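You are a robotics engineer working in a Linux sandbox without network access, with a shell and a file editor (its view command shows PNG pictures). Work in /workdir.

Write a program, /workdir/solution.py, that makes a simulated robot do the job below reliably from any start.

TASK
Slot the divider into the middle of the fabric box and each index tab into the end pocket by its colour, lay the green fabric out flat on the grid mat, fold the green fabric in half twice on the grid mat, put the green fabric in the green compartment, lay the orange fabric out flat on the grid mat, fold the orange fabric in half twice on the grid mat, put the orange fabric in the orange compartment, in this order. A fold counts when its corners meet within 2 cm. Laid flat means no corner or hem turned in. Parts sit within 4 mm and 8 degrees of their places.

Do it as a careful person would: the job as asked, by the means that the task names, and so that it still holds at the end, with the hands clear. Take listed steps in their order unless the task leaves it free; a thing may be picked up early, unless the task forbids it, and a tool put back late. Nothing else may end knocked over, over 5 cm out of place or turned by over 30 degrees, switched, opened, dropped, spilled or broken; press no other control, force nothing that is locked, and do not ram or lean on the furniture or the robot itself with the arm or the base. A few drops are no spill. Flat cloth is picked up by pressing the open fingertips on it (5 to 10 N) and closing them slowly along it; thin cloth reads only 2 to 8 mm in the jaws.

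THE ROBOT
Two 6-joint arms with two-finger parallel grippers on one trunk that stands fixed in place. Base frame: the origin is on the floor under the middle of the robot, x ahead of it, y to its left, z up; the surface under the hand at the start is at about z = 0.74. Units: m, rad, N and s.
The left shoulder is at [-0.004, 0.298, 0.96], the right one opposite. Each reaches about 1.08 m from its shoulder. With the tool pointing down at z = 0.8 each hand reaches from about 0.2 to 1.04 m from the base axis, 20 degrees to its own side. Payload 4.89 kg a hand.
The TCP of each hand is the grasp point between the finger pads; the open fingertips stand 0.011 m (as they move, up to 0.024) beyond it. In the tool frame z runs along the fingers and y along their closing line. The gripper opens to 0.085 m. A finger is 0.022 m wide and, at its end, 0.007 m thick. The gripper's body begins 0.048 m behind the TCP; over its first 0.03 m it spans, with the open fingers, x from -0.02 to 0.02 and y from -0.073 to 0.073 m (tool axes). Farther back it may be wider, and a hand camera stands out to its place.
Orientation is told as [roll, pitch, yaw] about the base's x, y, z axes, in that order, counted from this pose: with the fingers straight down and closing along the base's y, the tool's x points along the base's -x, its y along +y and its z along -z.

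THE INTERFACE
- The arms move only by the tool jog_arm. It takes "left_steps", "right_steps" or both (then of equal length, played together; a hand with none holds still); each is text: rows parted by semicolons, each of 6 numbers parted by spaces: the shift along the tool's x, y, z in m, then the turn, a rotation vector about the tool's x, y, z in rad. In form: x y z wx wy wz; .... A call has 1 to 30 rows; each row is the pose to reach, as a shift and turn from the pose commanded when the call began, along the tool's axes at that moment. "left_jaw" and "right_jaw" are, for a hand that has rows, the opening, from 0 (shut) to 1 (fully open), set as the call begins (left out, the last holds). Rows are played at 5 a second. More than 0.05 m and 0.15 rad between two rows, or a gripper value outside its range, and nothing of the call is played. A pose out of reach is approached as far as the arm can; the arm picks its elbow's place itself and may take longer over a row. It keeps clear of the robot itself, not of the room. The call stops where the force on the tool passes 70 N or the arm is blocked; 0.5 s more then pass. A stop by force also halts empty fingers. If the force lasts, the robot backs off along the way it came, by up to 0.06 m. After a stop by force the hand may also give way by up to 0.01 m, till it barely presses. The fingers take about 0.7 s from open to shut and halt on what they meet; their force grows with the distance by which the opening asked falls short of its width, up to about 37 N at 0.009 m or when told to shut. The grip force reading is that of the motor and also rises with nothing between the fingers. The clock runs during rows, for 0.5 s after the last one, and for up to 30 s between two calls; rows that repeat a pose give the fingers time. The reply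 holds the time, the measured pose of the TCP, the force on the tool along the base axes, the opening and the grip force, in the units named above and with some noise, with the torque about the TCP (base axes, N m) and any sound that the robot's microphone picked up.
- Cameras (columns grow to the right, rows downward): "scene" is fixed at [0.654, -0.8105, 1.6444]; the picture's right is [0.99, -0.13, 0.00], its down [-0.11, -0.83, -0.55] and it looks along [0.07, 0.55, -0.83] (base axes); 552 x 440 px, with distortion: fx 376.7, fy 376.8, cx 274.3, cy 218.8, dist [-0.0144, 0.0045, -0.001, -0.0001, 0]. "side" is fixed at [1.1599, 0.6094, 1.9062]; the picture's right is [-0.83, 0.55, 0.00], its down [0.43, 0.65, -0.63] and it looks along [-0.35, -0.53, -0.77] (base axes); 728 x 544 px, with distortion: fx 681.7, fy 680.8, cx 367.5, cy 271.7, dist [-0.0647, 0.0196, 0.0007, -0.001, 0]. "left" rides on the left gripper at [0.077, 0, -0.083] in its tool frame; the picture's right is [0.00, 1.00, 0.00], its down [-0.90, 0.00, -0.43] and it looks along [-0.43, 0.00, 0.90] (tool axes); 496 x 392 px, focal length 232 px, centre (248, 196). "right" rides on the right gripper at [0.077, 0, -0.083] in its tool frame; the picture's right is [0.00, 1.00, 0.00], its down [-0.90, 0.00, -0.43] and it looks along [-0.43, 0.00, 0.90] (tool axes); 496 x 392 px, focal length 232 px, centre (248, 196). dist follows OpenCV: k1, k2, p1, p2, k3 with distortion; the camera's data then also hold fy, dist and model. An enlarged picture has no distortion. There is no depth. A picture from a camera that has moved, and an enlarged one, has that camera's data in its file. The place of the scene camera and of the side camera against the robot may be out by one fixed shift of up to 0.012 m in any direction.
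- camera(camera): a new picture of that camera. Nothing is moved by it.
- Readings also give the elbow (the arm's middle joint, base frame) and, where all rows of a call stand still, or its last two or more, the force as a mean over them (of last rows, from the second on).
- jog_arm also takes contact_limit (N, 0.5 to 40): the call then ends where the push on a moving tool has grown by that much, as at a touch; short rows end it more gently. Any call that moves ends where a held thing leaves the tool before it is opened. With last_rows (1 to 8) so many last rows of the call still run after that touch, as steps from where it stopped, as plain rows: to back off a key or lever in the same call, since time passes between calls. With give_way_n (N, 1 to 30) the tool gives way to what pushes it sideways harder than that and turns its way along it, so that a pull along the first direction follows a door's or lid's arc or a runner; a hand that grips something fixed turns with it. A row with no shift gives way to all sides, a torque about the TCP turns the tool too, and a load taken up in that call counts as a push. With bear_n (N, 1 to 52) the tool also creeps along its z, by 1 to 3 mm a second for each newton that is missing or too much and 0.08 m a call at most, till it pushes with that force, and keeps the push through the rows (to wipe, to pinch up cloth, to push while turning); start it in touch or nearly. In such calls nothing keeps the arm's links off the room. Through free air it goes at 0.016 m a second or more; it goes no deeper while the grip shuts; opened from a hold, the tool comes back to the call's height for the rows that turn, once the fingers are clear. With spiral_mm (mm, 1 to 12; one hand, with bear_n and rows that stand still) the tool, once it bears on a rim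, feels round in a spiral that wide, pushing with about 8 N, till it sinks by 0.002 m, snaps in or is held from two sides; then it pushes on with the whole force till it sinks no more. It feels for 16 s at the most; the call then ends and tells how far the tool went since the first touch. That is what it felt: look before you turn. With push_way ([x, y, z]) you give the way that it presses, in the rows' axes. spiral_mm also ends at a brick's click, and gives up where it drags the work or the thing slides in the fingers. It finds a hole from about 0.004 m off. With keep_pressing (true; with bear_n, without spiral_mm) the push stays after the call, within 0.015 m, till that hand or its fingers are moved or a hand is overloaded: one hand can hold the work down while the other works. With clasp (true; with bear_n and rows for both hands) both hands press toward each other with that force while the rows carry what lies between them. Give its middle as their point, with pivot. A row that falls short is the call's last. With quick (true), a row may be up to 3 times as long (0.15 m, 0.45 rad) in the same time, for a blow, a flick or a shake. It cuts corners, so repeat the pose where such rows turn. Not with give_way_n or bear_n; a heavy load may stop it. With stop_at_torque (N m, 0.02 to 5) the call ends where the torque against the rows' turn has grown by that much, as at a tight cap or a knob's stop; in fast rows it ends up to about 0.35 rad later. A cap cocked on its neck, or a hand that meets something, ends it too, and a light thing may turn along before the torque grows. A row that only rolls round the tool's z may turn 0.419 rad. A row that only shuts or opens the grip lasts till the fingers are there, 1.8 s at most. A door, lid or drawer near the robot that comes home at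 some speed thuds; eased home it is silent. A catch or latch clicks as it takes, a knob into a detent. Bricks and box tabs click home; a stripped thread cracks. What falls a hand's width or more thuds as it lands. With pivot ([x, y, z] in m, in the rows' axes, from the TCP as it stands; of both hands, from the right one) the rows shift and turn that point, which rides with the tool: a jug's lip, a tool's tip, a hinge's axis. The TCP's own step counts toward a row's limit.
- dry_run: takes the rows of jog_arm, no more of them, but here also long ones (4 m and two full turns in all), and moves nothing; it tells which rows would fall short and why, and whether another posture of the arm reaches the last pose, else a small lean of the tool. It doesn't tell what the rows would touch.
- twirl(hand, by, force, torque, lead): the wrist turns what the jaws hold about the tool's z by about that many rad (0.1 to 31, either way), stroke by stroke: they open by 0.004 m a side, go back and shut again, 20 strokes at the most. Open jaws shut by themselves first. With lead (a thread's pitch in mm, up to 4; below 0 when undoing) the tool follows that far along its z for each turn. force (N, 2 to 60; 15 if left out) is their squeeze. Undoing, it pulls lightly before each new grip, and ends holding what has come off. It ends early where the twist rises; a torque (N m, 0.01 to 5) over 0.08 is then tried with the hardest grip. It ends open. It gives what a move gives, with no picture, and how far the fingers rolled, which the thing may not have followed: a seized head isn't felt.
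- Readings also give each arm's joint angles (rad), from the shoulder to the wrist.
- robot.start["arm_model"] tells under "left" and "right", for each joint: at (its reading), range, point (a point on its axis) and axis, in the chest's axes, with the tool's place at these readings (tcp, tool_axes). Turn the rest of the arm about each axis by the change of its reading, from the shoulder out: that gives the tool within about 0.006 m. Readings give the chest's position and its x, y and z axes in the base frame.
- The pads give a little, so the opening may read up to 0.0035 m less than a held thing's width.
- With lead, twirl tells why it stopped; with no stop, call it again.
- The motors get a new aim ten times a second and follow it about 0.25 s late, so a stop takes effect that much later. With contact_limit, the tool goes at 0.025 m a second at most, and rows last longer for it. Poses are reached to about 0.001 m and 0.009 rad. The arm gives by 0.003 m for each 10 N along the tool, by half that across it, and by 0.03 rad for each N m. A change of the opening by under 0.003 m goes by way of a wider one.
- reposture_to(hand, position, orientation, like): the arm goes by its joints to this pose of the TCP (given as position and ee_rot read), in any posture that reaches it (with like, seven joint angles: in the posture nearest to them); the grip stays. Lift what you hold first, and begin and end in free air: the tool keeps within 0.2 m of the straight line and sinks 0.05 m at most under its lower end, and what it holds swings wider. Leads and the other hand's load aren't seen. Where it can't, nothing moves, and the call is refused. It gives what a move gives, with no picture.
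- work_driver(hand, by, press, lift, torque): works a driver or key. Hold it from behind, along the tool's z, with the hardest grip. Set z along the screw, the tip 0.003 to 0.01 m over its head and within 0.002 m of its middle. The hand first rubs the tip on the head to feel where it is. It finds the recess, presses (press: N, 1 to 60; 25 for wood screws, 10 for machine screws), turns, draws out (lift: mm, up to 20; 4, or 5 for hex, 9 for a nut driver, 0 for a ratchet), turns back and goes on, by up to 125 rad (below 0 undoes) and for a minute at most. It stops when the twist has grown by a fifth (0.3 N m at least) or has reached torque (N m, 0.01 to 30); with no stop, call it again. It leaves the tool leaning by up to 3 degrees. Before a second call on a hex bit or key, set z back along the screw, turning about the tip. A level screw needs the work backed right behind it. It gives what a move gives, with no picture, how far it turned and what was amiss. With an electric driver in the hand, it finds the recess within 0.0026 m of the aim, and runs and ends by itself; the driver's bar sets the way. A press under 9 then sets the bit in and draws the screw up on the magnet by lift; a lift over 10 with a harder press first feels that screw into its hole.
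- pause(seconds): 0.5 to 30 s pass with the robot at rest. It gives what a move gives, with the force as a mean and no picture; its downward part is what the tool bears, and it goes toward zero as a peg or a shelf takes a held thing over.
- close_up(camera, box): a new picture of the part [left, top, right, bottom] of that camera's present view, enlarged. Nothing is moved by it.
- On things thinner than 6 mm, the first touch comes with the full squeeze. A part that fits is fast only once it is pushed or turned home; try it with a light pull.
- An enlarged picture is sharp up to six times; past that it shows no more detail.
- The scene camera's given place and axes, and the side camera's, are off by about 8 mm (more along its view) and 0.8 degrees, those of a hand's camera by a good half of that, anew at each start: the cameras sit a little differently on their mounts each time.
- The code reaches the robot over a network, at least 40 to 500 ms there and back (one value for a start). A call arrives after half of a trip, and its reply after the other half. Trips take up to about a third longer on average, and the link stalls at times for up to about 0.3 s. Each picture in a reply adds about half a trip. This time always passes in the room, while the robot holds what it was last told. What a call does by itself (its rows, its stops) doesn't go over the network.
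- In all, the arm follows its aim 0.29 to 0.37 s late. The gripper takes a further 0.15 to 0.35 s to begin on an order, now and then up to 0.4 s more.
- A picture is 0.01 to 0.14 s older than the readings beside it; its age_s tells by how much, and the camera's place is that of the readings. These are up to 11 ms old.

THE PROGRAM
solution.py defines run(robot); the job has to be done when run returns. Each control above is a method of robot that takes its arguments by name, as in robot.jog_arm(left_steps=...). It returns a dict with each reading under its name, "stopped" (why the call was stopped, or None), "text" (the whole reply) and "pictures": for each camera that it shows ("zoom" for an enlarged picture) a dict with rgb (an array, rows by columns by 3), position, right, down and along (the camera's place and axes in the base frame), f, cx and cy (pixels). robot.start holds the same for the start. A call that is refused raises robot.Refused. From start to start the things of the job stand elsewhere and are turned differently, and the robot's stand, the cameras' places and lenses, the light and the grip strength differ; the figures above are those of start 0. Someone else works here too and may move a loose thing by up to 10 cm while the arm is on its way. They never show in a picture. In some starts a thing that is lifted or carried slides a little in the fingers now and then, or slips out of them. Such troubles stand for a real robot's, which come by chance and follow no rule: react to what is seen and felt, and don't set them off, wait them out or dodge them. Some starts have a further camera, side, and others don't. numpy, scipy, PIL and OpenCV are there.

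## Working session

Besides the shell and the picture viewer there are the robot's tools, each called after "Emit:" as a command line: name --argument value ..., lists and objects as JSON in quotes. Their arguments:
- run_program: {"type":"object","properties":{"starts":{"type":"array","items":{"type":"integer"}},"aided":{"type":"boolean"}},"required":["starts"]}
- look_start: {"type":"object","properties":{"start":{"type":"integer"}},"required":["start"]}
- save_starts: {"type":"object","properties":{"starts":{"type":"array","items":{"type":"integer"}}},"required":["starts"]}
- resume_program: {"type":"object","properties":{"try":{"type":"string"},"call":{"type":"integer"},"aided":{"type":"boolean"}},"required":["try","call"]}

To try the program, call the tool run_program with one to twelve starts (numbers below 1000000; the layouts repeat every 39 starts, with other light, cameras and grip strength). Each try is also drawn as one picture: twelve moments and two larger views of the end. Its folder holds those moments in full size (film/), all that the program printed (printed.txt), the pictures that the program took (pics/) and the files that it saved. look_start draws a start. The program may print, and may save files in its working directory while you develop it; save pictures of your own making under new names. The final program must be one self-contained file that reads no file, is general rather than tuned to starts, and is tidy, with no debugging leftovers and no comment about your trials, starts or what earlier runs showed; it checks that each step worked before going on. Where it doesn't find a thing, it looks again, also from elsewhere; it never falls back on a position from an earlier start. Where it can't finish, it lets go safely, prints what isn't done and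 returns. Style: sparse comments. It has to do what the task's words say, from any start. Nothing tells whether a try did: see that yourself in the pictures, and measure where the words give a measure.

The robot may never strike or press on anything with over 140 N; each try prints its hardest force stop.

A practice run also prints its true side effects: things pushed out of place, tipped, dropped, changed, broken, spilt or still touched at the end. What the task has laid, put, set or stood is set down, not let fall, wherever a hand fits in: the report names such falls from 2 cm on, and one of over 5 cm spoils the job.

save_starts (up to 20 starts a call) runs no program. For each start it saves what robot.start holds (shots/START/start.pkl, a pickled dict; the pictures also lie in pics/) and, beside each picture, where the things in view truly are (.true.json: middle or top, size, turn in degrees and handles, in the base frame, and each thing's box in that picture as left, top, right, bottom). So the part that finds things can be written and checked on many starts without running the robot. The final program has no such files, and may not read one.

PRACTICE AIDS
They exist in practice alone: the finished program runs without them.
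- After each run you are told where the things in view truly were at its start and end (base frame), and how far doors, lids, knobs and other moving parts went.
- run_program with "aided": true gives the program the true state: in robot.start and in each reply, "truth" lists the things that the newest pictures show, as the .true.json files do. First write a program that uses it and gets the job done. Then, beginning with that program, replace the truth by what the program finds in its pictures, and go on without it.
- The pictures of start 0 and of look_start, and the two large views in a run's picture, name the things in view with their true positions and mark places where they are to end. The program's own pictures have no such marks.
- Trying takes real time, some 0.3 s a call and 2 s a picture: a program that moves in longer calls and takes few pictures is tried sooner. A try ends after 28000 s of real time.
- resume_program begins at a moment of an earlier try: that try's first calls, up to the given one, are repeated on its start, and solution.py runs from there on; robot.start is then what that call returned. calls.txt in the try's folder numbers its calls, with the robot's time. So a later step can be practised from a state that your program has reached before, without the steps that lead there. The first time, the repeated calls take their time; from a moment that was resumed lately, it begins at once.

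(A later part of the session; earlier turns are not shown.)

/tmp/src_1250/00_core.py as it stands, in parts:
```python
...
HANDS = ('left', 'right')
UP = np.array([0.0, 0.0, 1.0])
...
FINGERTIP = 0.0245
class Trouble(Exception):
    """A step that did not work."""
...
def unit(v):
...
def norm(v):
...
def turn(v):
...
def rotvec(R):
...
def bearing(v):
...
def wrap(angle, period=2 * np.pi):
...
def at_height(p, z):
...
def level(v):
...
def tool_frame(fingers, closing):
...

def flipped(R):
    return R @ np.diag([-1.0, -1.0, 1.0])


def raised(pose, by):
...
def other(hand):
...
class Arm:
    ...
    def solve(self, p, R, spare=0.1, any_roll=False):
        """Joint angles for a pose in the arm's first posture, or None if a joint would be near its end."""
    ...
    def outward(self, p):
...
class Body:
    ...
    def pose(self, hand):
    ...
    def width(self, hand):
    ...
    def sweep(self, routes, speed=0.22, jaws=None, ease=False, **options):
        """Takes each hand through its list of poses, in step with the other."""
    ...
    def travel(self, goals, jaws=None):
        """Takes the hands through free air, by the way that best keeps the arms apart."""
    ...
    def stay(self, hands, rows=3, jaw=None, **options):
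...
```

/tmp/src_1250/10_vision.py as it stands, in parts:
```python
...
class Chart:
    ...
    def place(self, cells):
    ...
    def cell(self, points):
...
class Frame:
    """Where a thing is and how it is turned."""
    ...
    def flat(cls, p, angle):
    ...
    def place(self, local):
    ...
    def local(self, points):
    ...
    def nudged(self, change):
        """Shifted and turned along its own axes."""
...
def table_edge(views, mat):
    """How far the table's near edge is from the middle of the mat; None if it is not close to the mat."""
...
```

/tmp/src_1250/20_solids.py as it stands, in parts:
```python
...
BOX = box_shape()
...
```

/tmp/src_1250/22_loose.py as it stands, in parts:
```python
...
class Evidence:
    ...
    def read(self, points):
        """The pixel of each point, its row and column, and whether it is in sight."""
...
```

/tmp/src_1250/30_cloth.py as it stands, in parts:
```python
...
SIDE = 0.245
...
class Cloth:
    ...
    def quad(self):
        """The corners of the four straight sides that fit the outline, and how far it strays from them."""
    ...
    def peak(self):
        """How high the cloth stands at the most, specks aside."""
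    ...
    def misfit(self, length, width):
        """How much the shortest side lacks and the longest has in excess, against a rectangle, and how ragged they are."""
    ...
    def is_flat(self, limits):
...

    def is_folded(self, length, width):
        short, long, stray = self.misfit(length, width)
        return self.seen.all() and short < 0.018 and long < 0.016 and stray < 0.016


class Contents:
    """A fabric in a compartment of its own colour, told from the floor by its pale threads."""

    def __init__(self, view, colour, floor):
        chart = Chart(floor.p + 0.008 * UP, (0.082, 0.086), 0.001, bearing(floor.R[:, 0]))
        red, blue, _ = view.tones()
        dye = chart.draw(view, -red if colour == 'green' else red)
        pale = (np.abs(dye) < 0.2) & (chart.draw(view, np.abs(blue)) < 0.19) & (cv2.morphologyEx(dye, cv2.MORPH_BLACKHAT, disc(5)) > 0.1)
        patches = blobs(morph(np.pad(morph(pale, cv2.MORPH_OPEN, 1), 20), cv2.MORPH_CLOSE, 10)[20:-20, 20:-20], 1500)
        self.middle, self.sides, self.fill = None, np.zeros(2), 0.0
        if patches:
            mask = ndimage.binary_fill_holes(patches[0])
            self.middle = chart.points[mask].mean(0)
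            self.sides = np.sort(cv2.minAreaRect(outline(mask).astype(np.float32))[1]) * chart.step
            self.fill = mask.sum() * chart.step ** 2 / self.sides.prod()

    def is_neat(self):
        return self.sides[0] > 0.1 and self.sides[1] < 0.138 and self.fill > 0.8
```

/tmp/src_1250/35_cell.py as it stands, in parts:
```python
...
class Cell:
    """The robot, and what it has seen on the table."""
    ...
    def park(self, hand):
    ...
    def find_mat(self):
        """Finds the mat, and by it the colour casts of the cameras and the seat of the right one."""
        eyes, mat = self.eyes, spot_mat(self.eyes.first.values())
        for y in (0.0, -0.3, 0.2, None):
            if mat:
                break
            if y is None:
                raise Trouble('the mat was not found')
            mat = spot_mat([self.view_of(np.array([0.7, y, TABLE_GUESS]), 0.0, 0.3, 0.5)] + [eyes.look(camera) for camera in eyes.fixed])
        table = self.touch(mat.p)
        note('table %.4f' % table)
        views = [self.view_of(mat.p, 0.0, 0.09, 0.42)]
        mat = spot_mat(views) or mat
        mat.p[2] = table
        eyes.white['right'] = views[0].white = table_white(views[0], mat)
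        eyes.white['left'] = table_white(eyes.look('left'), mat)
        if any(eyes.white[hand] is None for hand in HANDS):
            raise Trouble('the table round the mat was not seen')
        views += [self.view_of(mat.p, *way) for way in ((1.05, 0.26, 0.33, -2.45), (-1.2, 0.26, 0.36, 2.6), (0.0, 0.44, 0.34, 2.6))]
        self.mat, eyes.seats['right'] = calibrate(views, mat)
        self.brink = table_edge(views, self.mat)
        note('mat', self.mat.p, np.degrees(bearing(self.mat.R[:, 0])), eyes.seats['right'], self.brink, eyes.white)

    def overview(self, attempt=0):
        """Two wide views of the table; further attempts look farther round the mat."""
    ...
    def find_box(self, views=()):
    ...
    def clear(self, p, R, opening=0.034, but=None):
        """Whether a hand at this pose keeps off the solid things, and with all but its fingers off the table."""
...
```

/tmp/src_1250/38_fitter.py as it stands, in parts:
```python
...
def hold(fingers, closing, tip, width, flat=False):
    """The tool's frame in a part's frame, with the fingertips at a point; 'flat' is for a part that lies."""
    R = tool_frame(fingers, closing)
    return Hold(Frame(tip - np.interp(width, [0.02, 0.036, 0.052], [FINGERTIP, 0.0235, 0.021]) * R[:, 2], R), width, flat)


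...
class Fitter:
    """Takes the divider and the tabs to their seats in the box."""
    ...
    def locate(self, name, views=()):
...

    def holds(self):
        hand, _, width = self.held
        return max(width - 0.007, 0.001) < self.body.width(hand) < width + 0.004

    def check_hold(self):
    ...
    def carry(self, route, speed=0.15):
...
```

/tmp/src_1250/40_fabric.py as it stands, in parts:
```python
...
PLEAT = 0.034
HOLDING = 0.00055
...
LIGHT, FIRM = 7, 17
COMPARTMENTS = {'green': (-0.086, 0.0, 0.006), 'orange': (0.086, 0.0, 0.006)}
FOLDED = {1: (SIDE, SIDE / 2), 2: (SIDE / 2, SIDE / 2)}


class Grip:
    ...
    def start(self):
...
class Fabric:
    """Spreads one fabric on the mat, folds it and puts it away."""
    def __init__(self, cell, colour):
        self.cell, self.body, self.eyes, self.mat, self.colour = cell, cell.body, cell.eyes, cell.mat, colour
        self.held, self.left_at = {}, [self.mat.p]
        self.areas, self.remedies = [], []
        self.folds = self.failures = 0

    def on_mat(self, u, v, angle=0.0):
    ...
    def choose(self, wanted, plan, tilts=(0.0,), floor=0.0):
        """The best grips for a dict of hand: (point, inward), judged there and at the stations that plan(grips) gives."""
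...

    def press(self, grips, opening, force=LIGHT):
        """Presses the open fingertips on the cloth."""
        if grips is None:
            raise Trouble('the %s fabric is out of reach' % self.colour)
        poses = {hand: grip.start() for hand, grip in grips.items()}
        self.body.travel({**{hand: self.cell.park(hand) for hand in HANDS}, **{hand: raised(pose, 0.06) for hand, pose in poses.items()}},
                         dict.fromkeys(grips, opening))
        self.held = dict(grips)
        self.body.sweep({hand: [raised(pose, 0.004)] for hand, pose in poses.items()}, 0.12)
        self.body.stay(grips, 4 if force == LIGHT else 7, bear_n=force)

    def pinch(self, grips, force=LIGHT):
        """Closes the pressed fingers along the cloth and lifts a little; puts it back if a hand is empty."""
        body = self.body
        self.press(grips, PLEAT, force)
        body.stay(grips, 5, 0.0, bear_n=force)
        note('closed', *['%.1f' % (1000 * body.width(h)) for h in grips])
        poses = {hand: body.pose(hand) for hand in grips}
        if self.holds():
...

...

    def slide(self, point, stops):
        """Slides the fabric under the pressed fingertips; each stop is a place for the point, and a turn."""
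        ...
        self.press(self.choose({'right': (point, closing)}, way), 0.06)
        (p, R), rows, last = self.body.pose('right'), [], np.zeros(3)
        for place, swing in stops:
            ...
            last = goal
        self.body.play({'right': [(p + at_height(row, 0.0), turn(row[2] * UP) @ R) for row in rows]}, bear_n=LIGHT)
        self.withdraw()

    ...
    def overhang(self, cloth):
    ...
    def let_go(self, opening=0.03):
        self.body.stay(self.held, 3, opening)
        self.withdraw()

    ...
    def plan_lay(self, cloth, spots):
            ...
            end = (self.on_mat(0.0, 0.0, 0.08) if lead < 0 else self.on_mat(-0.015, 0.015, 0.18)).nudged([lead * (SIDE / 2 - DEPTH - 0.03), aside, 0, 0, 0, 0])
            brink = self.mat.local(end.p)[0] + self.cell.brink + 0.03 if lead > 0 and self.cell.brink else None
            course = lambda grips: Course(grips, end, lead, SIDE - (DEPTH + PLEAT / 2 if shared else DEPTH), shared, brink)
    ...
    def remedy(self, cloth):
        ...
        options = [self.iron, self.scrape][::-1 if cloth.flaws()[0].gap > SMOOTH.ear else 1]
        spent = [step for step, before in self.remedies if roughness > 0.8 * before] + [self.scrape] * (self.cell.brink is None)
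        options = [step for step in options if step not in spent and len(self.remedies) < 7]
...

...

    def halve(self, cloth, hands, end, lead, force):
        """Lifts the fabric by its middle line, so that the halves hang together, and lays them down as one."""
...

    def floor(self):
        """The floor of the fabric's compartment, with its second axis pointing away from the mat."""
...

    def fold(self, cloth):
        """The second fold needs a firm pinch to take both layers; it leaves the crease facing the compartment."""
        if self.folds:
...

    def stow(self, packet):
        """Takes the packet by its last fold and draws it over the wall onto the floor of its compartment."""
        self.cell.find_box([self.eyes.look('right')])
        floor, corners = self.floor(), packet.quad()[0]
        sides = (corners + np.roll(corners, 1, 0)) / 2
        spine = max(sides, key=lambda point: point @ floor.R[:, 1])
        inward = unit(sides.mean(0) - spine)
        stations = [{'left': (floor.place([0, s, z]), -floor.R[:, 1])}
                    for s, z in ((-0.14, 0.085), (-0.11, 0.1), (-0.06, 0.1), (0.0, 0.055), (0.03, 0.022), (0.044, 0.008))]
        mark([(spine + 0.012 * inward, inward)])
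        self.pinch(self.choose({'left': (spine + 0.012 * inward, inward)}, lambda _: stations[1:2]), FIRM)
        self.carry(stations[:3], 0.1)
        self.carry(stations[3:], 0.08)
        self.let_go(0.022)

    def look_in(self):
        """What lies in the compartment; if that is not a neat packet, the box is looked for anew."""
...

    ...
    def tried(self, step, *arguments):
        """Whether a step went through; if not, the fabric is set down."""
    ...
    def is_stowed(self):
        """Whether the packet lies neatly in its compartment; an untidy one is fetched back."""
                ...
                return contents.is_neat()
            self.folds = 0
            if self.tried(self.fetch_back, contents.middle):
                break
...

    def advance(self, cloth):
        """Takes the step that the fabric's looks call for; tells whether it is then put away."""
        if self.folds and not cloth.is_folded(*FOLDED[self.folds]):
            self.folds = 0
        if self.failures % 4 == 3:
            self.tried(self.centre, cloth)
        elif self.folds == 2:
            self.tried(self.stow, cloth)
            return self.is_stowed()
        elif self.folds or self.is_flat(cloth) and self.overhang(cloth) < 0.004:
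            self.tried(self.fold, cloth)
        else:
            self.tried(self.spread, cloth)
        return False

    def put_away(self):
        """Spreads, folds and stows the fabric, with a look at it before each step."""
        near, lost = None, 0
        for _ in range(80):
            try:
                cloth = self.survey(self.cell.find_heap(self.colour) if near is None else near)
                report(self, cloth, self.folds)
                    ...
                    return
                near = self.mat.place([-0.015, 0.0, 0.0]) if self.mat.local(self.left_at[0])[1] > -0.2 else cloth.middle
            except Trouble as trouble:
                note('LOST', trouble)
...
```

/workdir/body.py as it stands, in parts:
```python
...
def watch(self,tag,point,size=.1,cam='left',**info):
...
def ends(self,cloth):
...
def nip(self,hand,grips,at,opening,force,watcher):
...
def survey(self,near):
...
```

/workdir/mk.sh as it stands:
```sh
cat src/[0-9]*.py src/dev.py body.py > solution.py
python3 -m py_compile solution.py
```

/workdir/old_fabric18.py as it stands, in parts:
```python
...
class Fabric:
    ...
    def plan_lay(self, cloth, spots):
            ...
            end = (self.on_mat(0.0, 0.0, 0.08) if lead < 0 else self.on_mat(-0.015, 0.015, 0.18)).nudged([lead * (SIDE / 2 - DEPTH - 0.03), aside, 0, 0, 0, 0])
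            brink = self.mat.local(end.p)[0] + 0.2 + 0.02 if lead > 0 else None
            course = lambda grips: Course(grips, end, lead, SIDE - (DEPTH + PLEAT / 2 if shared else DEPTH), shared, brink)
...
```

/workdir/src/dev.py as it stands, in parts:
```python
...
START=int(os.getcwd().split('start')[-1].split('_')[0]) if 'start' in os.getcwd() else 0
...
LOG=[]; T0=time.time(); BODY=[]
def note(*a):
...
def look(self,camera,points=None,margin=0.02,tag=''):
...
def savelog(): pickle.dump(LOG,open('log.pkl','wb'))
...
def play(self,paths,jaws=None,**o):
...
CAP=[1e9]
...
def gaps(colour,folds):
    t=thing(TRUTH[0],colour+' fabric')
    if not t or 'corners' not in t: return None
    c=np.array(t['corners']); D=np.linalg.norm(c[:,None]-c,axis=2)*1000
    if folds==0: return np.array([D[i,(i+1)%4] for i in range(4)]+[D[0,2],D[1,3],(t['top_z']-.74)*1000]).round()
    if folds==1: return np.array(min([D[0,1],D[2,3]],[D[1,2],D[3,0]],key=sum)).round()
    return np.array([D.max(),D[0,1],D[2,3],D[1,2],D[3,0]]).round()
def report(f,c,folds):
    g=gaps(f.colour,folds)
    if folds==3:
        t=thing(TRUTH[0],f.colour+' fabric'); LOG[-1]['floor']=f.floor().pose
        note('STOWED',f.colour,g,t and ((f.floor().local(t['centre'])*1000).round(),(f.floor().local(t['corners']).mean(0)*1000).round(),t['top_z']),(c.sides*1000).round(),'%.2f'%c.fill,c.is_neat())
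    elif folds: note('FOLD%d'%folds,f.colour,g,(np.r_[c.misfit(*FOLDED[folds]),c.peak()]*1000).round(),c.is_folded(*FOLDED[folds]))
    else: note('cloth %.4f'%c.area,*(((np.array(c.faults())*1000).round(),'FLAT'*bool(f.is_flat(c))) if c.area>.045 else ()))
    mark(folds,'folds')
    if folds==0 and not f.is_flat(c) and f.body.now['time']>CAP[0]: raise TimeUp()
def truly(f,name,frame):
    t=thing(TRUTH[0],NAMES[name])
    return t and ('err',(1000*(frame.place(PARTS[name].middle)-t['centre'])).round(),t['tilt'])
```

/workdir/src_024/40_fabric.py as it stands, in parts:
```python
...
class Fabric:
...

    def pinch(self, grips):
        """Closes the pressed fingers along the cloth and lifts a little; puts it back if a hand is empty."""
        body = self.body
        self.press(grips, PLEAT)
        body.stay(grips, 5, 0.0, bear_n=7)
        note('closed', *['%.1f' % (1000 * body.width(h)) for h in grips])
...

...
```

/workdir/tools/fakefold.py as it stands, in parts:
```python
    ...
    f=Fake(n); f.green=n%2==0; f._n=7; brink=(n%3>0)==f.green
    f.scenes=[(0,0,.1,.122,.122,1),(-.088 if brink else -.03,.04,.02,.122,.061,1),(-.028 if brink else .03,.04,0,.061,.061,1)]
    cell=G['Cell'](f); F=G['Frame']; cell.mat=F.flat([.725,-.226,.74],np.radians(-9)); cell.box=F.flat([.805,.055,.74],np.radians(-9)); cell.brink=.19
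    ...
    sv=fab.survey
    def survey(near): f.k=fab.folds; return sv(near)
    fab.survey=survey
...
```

```bash
cd /workdir && cp -r src /tmp/src_1400 && cat > /tmp/ed1.py <<'EOF'
import re
def sub(path, old, new, count=1):
    s=open(path).read()
    assert s.count(old)>=1, (path, old[:60])
    assert count!=1 or s.count(old)==1, ('many', old[:60])
    open(path,'w').write(s.replace(old,new))
def between(path, a, b, new):
    s=open(path).read(); i=s.index(a); j=s.index(b,i+1) if b else len(s)
    open(path,'w').write(s[:i]+new+s[j:])
EOF
cat > /tmp/e2.py <<'EOF'
exec(open('/tmp/ed1.py').read())
F='src/40_fabric.py'
sub('src/00_core.py','''def flipped(R):''','''def finger_reach(opening):
    """How far the fingertips stand beyond the TCP."""
    return np.interp(opening, [0.02, 0.036, 0.052], [FINGERTIP, 0.0235, 0.021])


def flipped(R):''')
sub('src/38_fitter.py','np.interp(width, [0.02, 0.036, 0.052], [FINGERTIP, 0.0235, 0.021])','finger_reach(width)')
sub(F,'''FOLDED = {1: (SIDE, SIDE / 2), 2: (SIDE / 2, SIDE / 2)}
''','''NIP = np.linspace(0.036, 0.0, 5)
JUT = 0.022
GAPE = 0.05
FOLDED = [(SIDE, SIDE, 0.024, 0.018), (SIDE, SIDE / 2, 0.022, 0.01), (SIDE / 2, SIDE / 2, 0.018, 0.01)]
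''')
sub(F,'''        return None


class Course:''','''        return None

    def nipping(self, opening):
        """The pose with one fingertip on the point and the other, a little lower, outside it."""
        R = turn(np.cross(self.inward, UP) * 0.0015 / (max(opening, 0.008) + 0.007)) @ self.start()[1]
        return self.point - self.side * R[:, 1] * opening / 2 - FINGERTIP * R[:, 2], R


class Clamp:
    """One hand's way under an edge that juts out over the table's lip, and on with it to the opposite edge."""

    def __init__(self, arm, side, lip, goal):
        self.arm, self.side = arm, side
        tips = lip.place([[-0.047, 0, 0.05], [-0.042, 0, -0.03], [-0.009, 0, -0.03], [0, 0, -0.03], [0, 0, 0.002]])
        self.approach, lean = self.pitched(tips, lip.R[:, 0], 1.2, GAPE)
        angles = np.radians([28, 48, 70, 90, 115, 140, 158, 180])
        shares, heights = (1 - np.cos(angles)) / 2, np.maximum(0.4 * norm(goal.p - lip.p) * np.sin(angles), 0.012)
        self.arc = [self.pitched([lip.p + s * (goal.p - lip.p) + z * UP], unit((1 - s) * lip.R[:, 0] + s * goal.R[:, 0]), pitch)[0][0]
                    for s, z, pitch in zip(shares, heights, np.interp(angles, [0.2, 2.4], [lean, -0.35]))]

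    def pitched(self, tips, way, wanted, opening=0.0):
        """The poses with the lower fingertip at these points and the fingers leant along the way, and the lean that the reach allows."""
        for lean in wanted + np.sign(0.5 - wanted) * np.arange(0.0, 0.4, 0.03):
            R = tool_frame(way * np.sin(lean) - UP * np.cos(lean), self.side * (way * np.cos(lean) + UP * np.sin(lean)))
            poses = [(tip + self.side * R[:, 1] * opening / 2 - finger_reach(opening) * R[:, 2], R) for tip in tips]
            if all(self.arm.solve(p + 0.008 * self.arm.outward(p), R) is not None for p, _ in poses):
                return poses, lean
        raise Trouble('the fold is out of reach')


class Course:''')
between(F,'    def slide(self, point, stops):','        (p, R), rows, last','''    def slide(self, point, stops, closing=None, force=LIGHT):
        """Slides the fabric under the pressed fingertips; each stop is a place for the point, and a turn."""
        swings = [0.0] + [swing for _, swing in stops]
        if closing is None:
            closing = turn(-(min(swings) + max(swings)) / 2 * UP) @ self.mat.R[:, 1]
        way = lambda _: [{'right': (place, turn(swing * UP) @ closing)} for place, swing in stops]
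        self.press(self.choose({'right': (point, closing)}, way), 0.06, force)
''')
sub(F,"for row in rows]}, bear_n=LIGHT)","for row in rows]}, bear_n=force)")
sub(F,'''    def holds(self):
        return all(''','''    def nip(self, grips):
        """Pins the cloth with one finger and sweeps its edge up against it with the other."""
        body, ((hand, grip),) = self.body, self.reachable(grips).items()
        poses = [grip.nipping(opening) for opening in NIP]
        body.travel({hand: raised(poses[0], 0.06), other(hand): self.cell.park(other(hand))}, {hand: NIP[0]})
        self.held = dict(grips)
        body.sweep({hand: [raised(poses[0], 0.006)]}, 0.1)
        body.stay(grips, 6, bear_n=10)
        for (a, A), (b, B), opening in zip(poses, poses[1:], NIP[1:]):
            p, R = body.pose(hand)
            body.play({hand: [(p + s * (b - a), turn(s * rotvec(B @ A.T)) @ R) for s in (0.1, 0.5, 0.9, 1.0)]}, {hand: opening}, bear_n=10)
        body.stay(grips, 2, bear_n=8)
        note('nipped %.1f' % (1000 * body.width(hand)))
        self.check_hold()

    def holds(self):
        return all(''')
sub(F,'''    def press(self, grips, opening, force=LIGHT):
        """Presses the open fingertips on the cloth."""
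        if grips is None:
            raise Trouble('the %s fabric is out of reach' % self.colour)
        poses = {hand: grip.start() for hand, grip in grips.items()}
''','''    def reachable(self, grips):
        if grips is None:
            raise Trouble('the %s fabric is out of reach' % self.colour)
        return grips

    def press(self, grips, opening, force=LIGHT):
        """Presses the open fingertips on the cloth."""
        poses = {hand: grip.start() for hand, grip in self.reachable(grips).items()}
''')
sub(F,'''    def pinch(self, grips, force=LIGHT):''','''    def pinch(self, grips):''')
sub(F,'''        self.press(grips, PLEAT, force)
        body.stay(grips, 5, 0.0, bear_n=force)''','''        self.press(grips, PLEAT)
        body.stay(grips, 5, 0.0, bear_n=LIGHT)''')
between(F,'    def halve(self','    def floor(self):','''    def ends(self, cloth):
        """The frames at the middles of the near and the far edge, with their first axes pointing away from the robot."""
        corners = sorted(cloth.quad()[0], key=lambda p: p @ self.mat.R[:, 0])
        edges = [sorted(pair, key=lambda p: p @ self.mat.R[:, 1]) for pair in (corners[:2], corners[2:])]
        return [Frame.flat(at_height((a + b) / 2, self.mat.p[2]), bearing(b - a) - np.pi / 2) for a, b in edges]

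    def juts(self, cloth):
        """Whether the fabric lies lengthwise, with its near end just far enough over the table's edge."""
        corners = self.mat.local(cloth.quad()[0])
        out = -self.cell.brink - np.sort(corners[:, 0])
        return 0.013 < out[1] and out[0] < 0.033 and out[2] < -0.17

    def present(self, cloth):
        """Slides the fabric till an end juts out; one that is folded is turned by its crease, which then leads."""
        corners, (ahead, aside, _) = cloth.quad()[0], self.mat.R.T
        sides = [(corners[k + 1] - corners[k] + corners[k - 2] - corners[k - 1]) / 2 for k in (0, 1)]
        across, along = sorted(sides, key=lambda side: norm(side) if self.folds else abs(side @ ahead))
        along *= np.sign(along @ (ahead - aside * self.folds))
        frame, swing = Frame.flat(corners.mean(0), bearing(along)), wrap(bearing(ahead) - bearing(along))
        lane = min(0.045, self.mat.local(self.cell.box.p)[1] - BOX.high[1] - 0.155) - 0.02 * self.balks
        goal = self.on_mat(norm(along) / 2 - self.cell.brink - JUT, max(lane, -0.03))
        note('present', self.mat.local(frame.p)[:2].round(3), '%.2f' % swing)
        if not self.folds:
            return self.slide(frame.p, [(goal.p, swing)])
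        spot, force = variant(self, across)
        stops = [(frame.place(spot) - 0.025 * swing * aside, 0.15 * swing), (goal.place(spot), swing)]
        return self.slide(frame.place(spot), stops, frame.R[:, 0], force)

    def fold(self, cloth):
        """Clamps the jutting end, a sheet's by both corners, and turns it over onto the far end."""
        body, (near, far), clamps = self.body, self.ends(cloth), {}
        for hand, side, lane in [('right', -1, 0.0)] if self.folds else [('left', 1, 0.09), ('right', -1, -0.09)]:
            bite = -self.cell.brink - 0.003 - self.mat.local(near.place([0, lane, 0]))[0]
            clamps[hand] = Clamp(body.arms[hand], side, near.nudged([bite, lane, 0, 0, 0, 0]), far.nudged([-bite, lane, 0, 0, 0, 0]))
            note('clamp', hand, '%.1f' % (1000 * bite), np.round([np.arcsin(R[:, 2] @ near.R[:, 0]) for _, R in clamps[hand].approach[-1:] + clamps[hand].arc[-1:]], 2))
        stage = lambda *steps: {hand: [clamp.approach[i] for i in steps] for hand, clamp in clamps.items()}
        body.travel({hand: clamps[hand].approach[0] if hand in clamps else self.cell.park(hand) for hand in HANDS}, dict.fromkeys(clamps, GAPE))
        blocked = body.sweep(stage(1, 2), 0.1) or body.sweep(stage(3, 4), 0.025, contact_limit=4)
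        watch(self, 'b2', near.p, 0.14)
        if not blocked:
            body.stay(clamps, 5, 0.0)
        note('clamped', blocked, *['%.1f' % (1000 * body.width(hand)) for hand in clamps])
        if not all(HOLDING < body.width(hand) < 0.008 for hand in clamps):
            body.stay(clamps, 4, GAPE)
            body.sweep(stage(2, 1, 0), 0.1)
            raise Trouble('the fingers missed the edge of the %s fabric' % self.colour)
        self.held = clamps
        body.sweep({hand: clamp.arc[:4] for hand, clamp in clamps.items()}, 0.08)
        watch(self, 'b4', cloth.middle, 0.16)
        body.sweep({hand: clamp.arc[4:] for hand, clamp in clamps.items()}, 0.06)
        note('turned', *['%.1f' % (1000 * body.width(hand)) for hand in clamps])
        watch(self, 'b5', cloth.middle, 0.16)
        self.let_go(0.044)
        self.folds += 1

''')
between(F,'''    def fold(self, cloth):
        """The second fold''','    def look_in(self):','''    def stow(self, packet):
        """Hangs the packet from its last fold and draws it over the wall onto the floor of its compartment."""
        self.cell.find_box([self.eyes.look('right')])
        floor, (spine, far) = self.floor(), self.ends(packet)
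        inward = level(far.p - spine.p)
        foot = spine.p + 0.024 * inward
        stations = [{'left': (floor.place([0, s, z]), -floor.R[:, 1])}
                    for s, z in ((-0.14, 0.11), (-0.11, 0.11), (-0.06, 0.1), (0.0, 0.055), (0.026, 0.022), (0.036, 0.008))]
        self.nip(self.choose({'left': (foot, inward)}, lambda _: stations[1:2]))
        self.carry([{'left': (foot + s * inward + z * UP, inward)} for s, z in ((0.005, 0.04), (0.025, 0.08), (0.05, 0.115))], 0.1)
        self.carry(stations[:1], ease=True)
        self.carry(stations[1:3], 0.08)
        self.carry(stations[3:], 0.06)
        self.let_go(0.024)

''')
sub(F,'self.body.stay(self.held, 3, opening)','self.body.stay(self.held, 4, opening)')
sub(F,"        self.folds = self.failures = 0\n","        self.folds, self.failures, self.balks = None, 0, 0\n")
sub(F,'''            self.folds = 0
            if self.tried(self.fetch_back''','''            self.folds = None
            if self.tried(self.fetch_back''')
between(F,'    def advance(self, cloth):','    def put_away','''    def advance(self, cloth):
        """Takes the step that the fabric's looks call for; tells whether it is then put away."""
        spoilt = self.folds is not None and not cloth.is_rectangle(*FOLDED[self.folds])
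        if spoilt:
            self.folds = None
        if self.folds is None and self.is_flat(cloth) and self.overhang(cloth) < 0.004:
            print('The %s fabric lies flat on the mat.' % self.colour)
            self.folds = 0
        if self.failures % 3 == 2 or spoilt and self.overhang(cloth) > 0.02:
            self.balks += self.folds is not None
            self.tried(self.centre, cloth)
        elif self.folds is None:
            self.tried(self.spread, cloth)
        elif self.folds < 2:
            self.tried(self.fold if self.juts(cloth) else self.present, cloth)
        else:
            self.tried(self.stow, cloth)
            return self.is_stowed()
        return False

''')
sub(F,'''                near = self.mat.place([-0.015, 0.0, 0.0]) if self.mat.local(self.left_at[0])[1] > -0.2 else cloth.middle
''','''                near = self.mat.place([-0.015, 0.0, 0.0] if self.folds is None else [-0.07, 0.04, 0.0])
                if self.mat.local(self.left_at[0])[1] < -0.2:
                    near = cloth.middle
''')
between('src/30_cloth.py','    def is_folded(self','\n\nclass Contents','''    def is_rectangle(self, length, width, lack, excess):
        short, long, stray = self.misfit(length, width)
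        return self.seen.all() and short < lack and long < excess and stray < 0.015
''')
sub(F," if lead > 0 and self.cell.brink else None"," if lead > 0 else None")
sub(F," + [self.scrape] * (self.cell.brink is None)","")
D='src/dev.py'
sub(D,'''    elif folds: note('FOLD%d'%folds,f.colour,g,(np.r_[c.misfit(*FOLDED[folds]),c.peak()]*1000).round(),c.is_folded(*FOLDED[folds]))''','''    elif folds is not None: note('FOLD%d'%folds,f.colour,(np.r_[c.misfit(*FOLDED[folds][:2]),c.peak()]*1000).round(),c.is_rectangle(*FOLDED[folds]),(f.mat.local(c.quad()[0])[:,:2]*1000).round().astype(int).tolist())''')
sub(D,"    g=gaps(f.colour,folds)\n","    g=None\n")
sub(D,"if folds==0 and not f.is_flat(c)","if folds is None and not f.is_flat(c)")
EOF
python /tmp/e2.py && cat tools/fake.py | head -70
```

```text
"""Kinematics-only stand-in, to catch plain coding errors before a real try."""
from lib import *
class Fake:
    class Refused(Exception): pass
    def __init__(s,n=0):
        s.start=start(n); s.r=dict(s.start); s._n=0; s.b=Body(s); s.mount=Eyes(s.b).mounts; s.scenes=[]; s.k=0; s.minroom=1
    def jog_arm(s,**k):
        s._n+=1; s.r=dict(s.r); n=0; s.b.now=s.r; allp={h:[s.b.pose(h)] for h in HANDS}
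        for h in HANDS:
            if h+'_steps' not in k: continue
            rows=np.array([r.split() for r in k[h+'_steps'].split(';')],float); n=len(rows); assert n<=30
            s.b.now=s.r; p,R=s.b.pose(h); last=(p,R); lq=np.array(s.b.now[h+'_joint angles'])[[0,1,3,4,5,6]]
            for r in rows:
                P,Q=p+R@r[:3],R@turn(r[3:]); m=3 if k.get('quick') else 1
                assert norm(P-last[0])<=.05*m and norm(rotvec(last[1].T@Q))<=.15*m,(h,'step',norm(P-last[0]),norm(rotvec(last[1].T@Q)))
                q=s.b.arms[h].solve(P,Q,spare=0.0)
                if q is None: print('  UNREACHABLE',s._n,h,P)
                else:
                    if np.abs(q-lq)[:5].max()>.8: print('  JUMP',s._n,h,lq,q)
                    lq=q; pts=s.b.arms[h].forward(q)[2]
                    if pts[3:,2].min()<.87: print('  LOW WRIST',s._n,h,pts[3:].round(2).tolist())
                last=(P,Q); allp[h].append(last)
            s.r[h+'_position']=[round(float(x),5) for x in P]; s.r[h+'_ee_rot']=[round(float(x),5) for x in Rotation.from_matrix(Q@TOOL_DOWN).as_euler('xyz')]; s.r[h+'_joint angles']=list(np.insert(lq,2,0))
            if h+'_jaw' in k:
                if k[h+'_jaw']>0 and s.r[h+'_gripper_width']<.003: s.pending=True
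                s.r[h+'_gripper_width']=max(k[h+'_jaw']*.085,.002)
        rm=[s.b.room({h:allp[h][min(i,len(allp[h])-1)] for h in HANDS}) for i in range(0,n+1,2)]; rm=[x for x in rm if x>-1]
        if rm and min(rm)<0.015: print('  ROOM',s._n,round(min(rm),3))
        if getattr(s,'pending',0): s.k+=1; s.pending=False
        s.r['time']+=n/5+.8; return s.r
    def pause(s,seconds): s._n+=1; s.r['time']+=seconds+.5; return s.r
    def camera(s,camera): return s.close_up(camera,None)
    def close_up(s,camera,box):
        s._n+=1; pic=dict(s.start['pictures'][camera]); s.b.now=s.r
        if camera in HANDS:
            F=Frame(*s.b.pose(camera)).holding(s.mount[camera]); pic.update(position=F.p,right=F.R[:,0],down=F.R[:,1],along=F.R[:,2])
        v=View(pic); px=np.stack(np.meshgrid(np.arange(v.size[0]),np.arange(v.size[1])),-1); M=Frame.flat([.725,-.226,.74],np.radians(-9))
        l=M.local(v.on_plane(px,.74)); im=np.full(pic['rgb'].shape,150,np.uint8)
        im[(np.abs(l[...,0])<.16)&(np.abs(l[...,1])<.175)]=(70,105,150)
        if s.scenes and s._n>6:
            u,w,a,hu,hv,cut=s.scenes[min(s.k+(camera=='left' and s.r['right_gripper_width']<.003),len(s.scenes)-1)]; c=Frame.flat([u,w,0],a).local(l)
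            m=(np.abs(c[...,0])<hu)&(np.abs(c[...,1])<hv)&(c[...,0]+c[...,1]>-cut)
            im[m]=(70,120,70) if s.green else (170,95,55); im[m&((c[...,0]+hu)%.018>.009)&((c[...,0]+hu)%.018<.014)&(c[...,0]<hu-.008)]=150
        pic['rgb']=cv2.GaussianBlur(im,(0,0),.6); return dict(pictures={camera:pic})
```

```bash
cd /workdir && cat > /tmp/e3.py <<'EOF'
exec(open('/tmp/ed1.py').read())
F='src/40_fabric.py'
sub(F,"        self.folds, self.failures, self.balks = None, 0, 0\n","        self.folds, self.failures = None, 0\n")
sub(F," - 0.02 * self.balks","")
sub(F,"            self.balks += self.folds is not None\n","")
sub(F,'''        stage = lambda *steps:''','''        if not all(self.cell.clear(*pose) for clamp in clamps.values() for pose in clamp.arc[2:]):
            raise Trouble('something is in the way of the fold')
        stage = lambda *steps:''')
sub('src/35_cell.py','''        self.brink = table_edge(views, self.mat)
''','''        self.brink = table_edge(views, self.mat) or table_edge(self.overview(3), self.mat)
        if self.brink is None:
            raise Trouble("the table's edge was not found")
''')
EOF
python /tmp/e3.py; cat > body_fold30.py <<'EOF'

def watch(self,tag,point,size=.1):
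    self.eyes.look('scene',[point],size,tag=tag); LOG[-1]['info']=dict(colour=self.colour,folds=self.folds)
    if tag in('b2','b5') and not self.folds: self.eyes.look('left',tag=tag+'L')
def variant(self,across):
    k=(START+getattr(self,'nv',0))%3; self.nv=getattr(self,'nv',0)+1; note('VARIANT','ABC'[k])
    crease=[-.03,.016-norm(across)/2,0]
    return ((crease,FIRM),([0,0,0],FIRM),(crease,LIGHT))[k]
def chain(robot):
    CAP[0]=330
    cell=Cell(robot); cell.find_mat(); f=Fitter(cell)
    views=cell.overview(); cell.find_box(views); f.locate('brown',views)
    for colour in ('green',): Fabric(cell,colour).put_away()
    note('ALL DONE')
def run(robot):
    try: chain(robot)
    except TimeUp: note('TIME UP')
    except Exception: note(traceback.format_exc())
    savelog()
EOF
cp body_fold30.py body.py; sh mk.sh
python - <<'EOF'
s=open('/workdir/tools/fakefold.py').read()
i=s.index("    f.scenes=["); j=s.index("\n",i)
s=s[:i]+"    f.scenes=[(0,0,.1,.121,.121,1),(-.091,.045,.02,.121,.121,1),(-.03,.045,.02,.06,.121,1),(-.091,.04,.02,.121,.06,1),(-.028,.04,0,.061,.061,1)]"+s[j:]
s=s.replace("def survey(near): f.k=fab.folds; return sv(near)","cnt=iter(range(99))\n    def survey(near): f.k=next(cnt); return sv(near)")
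open('/workdir/tools/fakefold.py','w').write(s)
EOF
python tools/fakefold.py 0 3 2>&1 | head -70; grep -h "] box " runs/02[3-9]_*/notes.txt | awk '$NF>0.6' | sed 's/.*box //' | tr -d '[]' | awk '{dx=$1-.805;dy=$2-.055; if (dx*dx+dy*dy>.03*.03) printf "%.2f %.2f %.0f\n",$1,$2,$4}' | sort | uniq -c
```

```text
The green fabric lies flat on the mat.
  LOW WRIST 29 left [[0.34, 0.11, 0.85], [0.25, 0.02, 0.85], [0.37, -0.03, 0.89]]
  LOW WRIST 29 left [[0.34, 0.09, 0.82], [0.24, 0.01, 0.82], [0.37, -0.04, 0.87]]
  LOW WRIST 29 right [[0.26, -0.34, 0.87], [0.22, -0.22, 0.87], [0.36, -0.21, 0.9]]
  LOW WRIST 29 right [[0.26, -0.34, 0.84], [0.21, -0.22, 0.84], [0.35, -0.22, 0.89]]
  LOW WRIST 30 left [[0.34, 0.09, 0.8], [0.25, 0.01, 0.8], [0.37, -0.04, 0.86]]
  LOW WRIST 30 left [[0.34, 0.09, 0.79], [0.25, 0.01, 0.79], [0.37, -0.04, 0.84]]
  LOW WRIST 30 left [[0.34, 0.09, 0.77], [0.25, 0.01, 0.77], [0.37, -0.04, 0.82]]
  LOW WRIST 30 left [[0.34, 0.09, 0.76], [0.25, 0.01, 0.76], [0.37, -0.04, 0.81]]
  LOW WRIST 30 left [[0.34, 0.09, 0.74], [0.25, 0.01, 0.74], [0.37, -0.04, 0.79]]
  LOW WRIST 30 left [[0.36, 0.09, 0.74], [0.27, 0.0, 0.74], [0.39, -0.04, 0.79]]
  LOW WRIST 30 left [[0.37, 0.09, 0.74], [0.28, 0.0, 0.74], [0.4, -0.04, 0.79]]
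  LOW WRIST 30 right [[0.26, -0.34, 0.83], [0.21, -0.22, 0.83], [0.35, -0.22, 0.87]]
  LOW WRIST 30 right [[0.26, -0.34, 0.81], [0.21, -0.22, 0.81], [0.35, -0.22, 0.85]]
  LOW WRIST 30 right [[0.26, -0.34, 0.79], [0.21, -0.22, 0.79], [0.35, -0.22, 0.84]]
  LOW WRIST 30 right [[0.26, -0.34, 0.78], [0.22, -0.22, 0.78], [0.35, -0.22, 0.82]]
  LOW WRIST 30 right [[0.26, -0.34, 0.76], [0.22, -0.22, 0.76], [0.35, -0.22, 0.81]]
  LOW WRIST 30 right [[0.27, -0.34, 0.76], [0.23, -0.22, 0.76], [0.37, -0.22, 0.81]]
  LOW WRIST 30 right [[0.29, -0.34, 0.76], [0.25, -0.22, 0.76], [0.38, -0.22, 0.81]]
  LOW WRIST 31 left [[0.38, 0.09, 0.74], [0.29, 0.0, 0.74], [0.41, -0.04, 0.79]]
  LOW WRIST 31 left [[0.38, 0.09, 0.74], [0.29, -0.0, 0.74], [0.41, -0.04, 0.79]]
  LOW WRIST 31 left [[0.38, 0.09, 0.74], [0.29, -0.0, 0.74], [0.41, -0.04, 0.8]]
  LOW WRIST 31 left [[0.38, 0.09, 0.75], [0.29, -0.0, 0.75], [0.41, -0.04, 0.8]]
  LOW WRIST 31 left [[0.38, 0.09, 0.75], [0.29, -0.0, 0.75], [0.41, -0.04, 0.81]]
  LOW WRIST 31 left [[0.38, 0.09, 0.76], [0.29, -0.0, 0.76], [0.41, -0.04, 0.81]]
  LOW WRIST 31 left [[0.38, 0.09, 0.76], [0.29, -0.0, 0.76], [0.41, -0.04, 0.82]]
  LOW WRIST 31 left [[0.38, 0.09, 0.77], [0.29, -0.0, 0.77], [0.41, -0.04, 0.82]]
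  LOW WRIST 31 left [[0.38, 0.09, 0.77], [0.29, -0.0, 0.77], [0.41, -0.04, 0.82]]
  LOW WRIST 31 right [[0.29, -0.35, 0.76], [0.25, -0.22, 0.76], [0.39, -0.22, 0.81]]
  LOW WRIST 31 right [[0.29, -0.35, 0.76], [0.26, -0.22, 0.76], [0.39, -0.22, 0.81]]
  LOW WRIST 31 right [[0.29, -0.35, 0.77], [0.26, -0.22, 0.77], [0.39, -0.22, 0.81]]
  LOW WRIST 31 right [[0.29, -0.35, 0.77], [0.26, -0.22, 0.77], [0.39, -0.22, 0.81]]
  LOW WRIST 31 right [[0.29, -0.35, 0.78], [0.26, -0.22, 0.78], [0.39, -0.22, 0.82]]
  LOW WRIST 31 right [[0.29, -0.35, 0.78], [0.26, -0.22, 0.78], [0.39, -0.22, 0.82]]
  LOW WRIST 31 right [[0.29, -0.35, 0.78], [0.26, -0.22, 0.78], [0.39, -0.22, 0.83]]
  LOW WRIST 31 right [[0.29, -0.35, 0.79], [0.26, -0.22, 0.79], [0.39, -0.22, 0.83]]
  LOW WRIST 31 right [[0.29, -0.35, 0.79], [0.26, -0.22, 0.79], [0.39, -0.22, 0.84]]
  LOW WRIST 34 left [[0.38, 0.09, 0.77], [0.29, -0.0, 0.77], [0.41, -0.04, 0.82]]
  LOW WRIST 34 left [[0.38, 0.09, 0.77], [0.29, -0.0, 0.77], [0.41, -0.04, 0.82]]
  LOW WRIST 34 left [[0.38, 0.09, 0.77], [0.29, -0.0, 0.77], [0.41, -0.04, 0.82]]
  LOW WRIST 34 left [[0.38, 0.09, 0.77], [0.29, -0.0, 0.77], [0.41, -0.04, 0.82]]
  LOW WRIST 34 left [[0.38, 0.09, 0.77], [0.29, -0.0, 0.77], [0.41, -0.04, 0.82]]
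  LOW WRIST 34 right [[0.29, -0.35, 0.79], [0.26, -0.22, 0.79], [0.39, -0.22, 0.84]]
  LOW WRIST 34 right [[0.29, -0.35, 0.79], [0.26, -0.22, 0.79], [0.39, -0.22, 0.84]]
  LOW WRIST 34 right [[0.29, -0.35, 0.79], [0.26, -0.22, 0.79], [0.39, -0.22, 0.84]]
  LOW WRIST 34 right [[0.29, -0.35, 0.79], [0.26, -0.22, 0.79], [0.39, -0.22, 0.84]]
  LOW WRIST 34 right [[0.29, -0.35, 0.79], [0.26, -0.22, 0.79], [0.39, -0.22, 0.84]]
  LOW WRIST 35 left [[0.38, 0.1, 0.81], [0.29, 0.0, 0.81], [0.42, -0.05, 0.85]]
  LOW WRIST 35 left [[0.39, 0.1, 0.84], [0.3, 0.01, 0.84], [0.43, -0.05, 0.87]]
  LOW WRIST 35 right [[0.29, -0.35, 0.83], [0.26, -0.23, 0.83], [0.4, -0.22, 0.86]]
  LOW WRIST 35 right [[0.3, -0.35, 0.86], [0.27, -0.23, 0.86], [0.41, -0.23, 0.88]]
  LOW WRIST 59 right [[0.3, -0.26, 0.85], [0.23, -0.15, 0.85], [0.36, -0.13, 0.89]]
  LOW WRIST 59 right [[0.29, -0.25, 0.82], [0.22, -0.15, 0.82], [0.35, -0.13, 0.87]]
  LOW WRIST 60 right [[0.29, -0.25, 0.8], [0.22, -0.15, 0.8], [0.35, -0.13, 0.86]]
  LOW WRIST 60 right [[0.3, -0.25, 0.79], [0.22, -0.15, 0.79], [0.35, -0.13, 0.84]]
  LOW WRIST 60 right [[0.3, -0.25, 0.77], [0.22, -0.15, 0.77], [0.35, -0.13, 0.82]]
  LOW WRIST 60 right [[0.3, -0.25, 0.76], [0.23, -0.15, 0.76], [0.36, -0.13, 0.81]]
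  LOW WRIST 60 right [[0.3, -0.25, 0.74], [0.23, -0.15, 0.74], [0.36, -0.13, 0.79]]
  LOW WRIST 60 right [[0.31, -0.25, 0.74], [0.24, -0.15, 0.74], [0.37, -0.13, 0.79]]
  LOW WRIST 60 right [[0.32, -0.26, 0.74], [0.26, -0.15, 0.74], [0.39, -0.14, 0.79]]
  LOW WRIST 61 right [[0.33, -0.26, 0.74], [0.26, -0.15, 0.74], [0.39, -0.14, 0.79]]
  LOW WRIST 61 right [[0.33, -0.26, 0.74], [0.27, -0.15, 0.74], [0.4, -0.14, 0.79]]
  LOW WRIST 61 right [[0.33, -0.26, 0.74], [0.27, -0.15, 0.74], [0.4, -0.14, 0.8]]
  LOW WRIST 61 right [[0.33, -0.26, 0.75], [0.27, -0.15, 0.75], [0.4, -0.14, 0.8]]
  LOW WRIST 61 right [[0.33, -0.26, 0.75], [0.27, -0.15, 0.75], [0.4, -0.14, 0.81]]
  LOW WRIST 61 right [[0.33, -0.26, 0.76], [0.27, -0.15, 0.76], [0.4, -0.14, 0.81]]
  LOW WRIST 61 right [[0.33, -0.26, 0.76], [0.27, -0.15, 0.76], [0.4, -0.14, 0.82]]
  LOW WRIST 61 right [[0.33, -0.26, 0.77], [0.27, -0.15, 0.77], [0.4, -0.14, 0.82]]
  LOW WRIST 61 right [[0.33, -0.26, 0.77], [0.27, -0.15, 0.77], [0.4, -0.14, 0.82]]
  LOW WRIST 63 right [[0.33, -0.26, 0.77], [0.27, -0.15, 0.77], [0.4, -0.14, 0.82]]
     14 0.81 0.12 -9
      1 0.86 0.06 -5
```

```bash
cd /workdir && sed -i "s/if pts\[3:,2\].min()<.87:/if (pts[3:,2]+(pts[3:,0]<.45)).min()<.87:/" tools/fake.py; python tools/fakefold.py 0 3 2>&1 | cut -c1-170| head -60
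```

```text
The green fabric lies flat on the mat.
[17 9 #5] cloth 0.0581 [ 6. -4.  1.  2.  1.  2.] FLAT
[17 9 #5] present [-0. -0.] -0.10
[28 24 #8] FOLD0 green [ 6. -5.  4.  3.] True [[31, -73], [27, 167], [-213, 162], [-209, -77]]
[28 24 #8] clamp left 19.5 [ 1.2  -0.17]
[28 24 #8] clamp right 16.6 [ 1.11 -0.35]
[34 35 #10] clamped None 2.0 2.0
[37 42 #11] turned 2.0 2.0
[47 51 #16] FOLD1 green [ 6. -4.  1.  4.] True [[31, -74], [27, 165], [-92, 164], [-87, -76]]
[47 51 #16] present [-0.03   0.045] 1.55
[47 51 #16] VARIANT A
[58 70 #19] FOLD1 green [ 6. -3.  4.  4.] True [[31, -17], [27, 102], [-212, 96], [-210, -21]]
[58 70 #19] clamp right 18.0 [ 1.2  -0.35]
[63 81 #20] clamped None 2.0
[66 87 #21] turned 2.0
[75 96 #25] FOLD2 green [ 2. -1.  1.  4.] True [[33, -20], [31, 100], [-89, 101], [-89, -20]]
[84 110 #26] nipped 2.0
[92 129 #27] STOWED green None None [0. 0.] 1.00 True

The orange fabric lies flat on the mat.
[17 9 #5] cloth 0.0581 [ 6. -5.  1.  1.  1.  2.] FLAT
[17 9 #5] present [-0. -0.] -0.10
[28 24 #8] FOLD0 orange [ 6. -5.  4.  3.] True [[31, -73], [27, 167], [-213, 162], [-209, -77]]
[28 24 #8] clamp left 19.8 [ 1.2  -0.17]
[28 24 #8] clamp right 16.8 [ 1.11 -0.35]
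[34 35 #10] clamped None 2.0 2.0
[37 42 #11] turned 2.0 2.0
[47 51 #16] FOLD1 orange [ 6. -4.  1.  4.] True [[31, -74], [27, 165], [-92, 164], [-87, -76]]
[47 51 #16] present [-0.03   0.045] 1.55
[47 51 #16] VARIANT A
[58 70 #19] FOLD1 orange [ 5. -3.  4.  3.] True [[30, -17], [28, 102], [-212, 96], [-210, -21]]
[58 70 #19] clamp right 18.3 [ 1.2  -0.35]
[63 81 #20] clamped None 2.0
[66 88 #21] turned 2.0
[75 96 #25] FOLD2 orange [ 3. -1.  2.  4.] True [[32, -20], [33, 100], [-88, 101], [-88, -20]]
[84 110 #26] nipped 2.0
[92 129 #27] STOWED orange None None [0. 0.] 1.00 True
```

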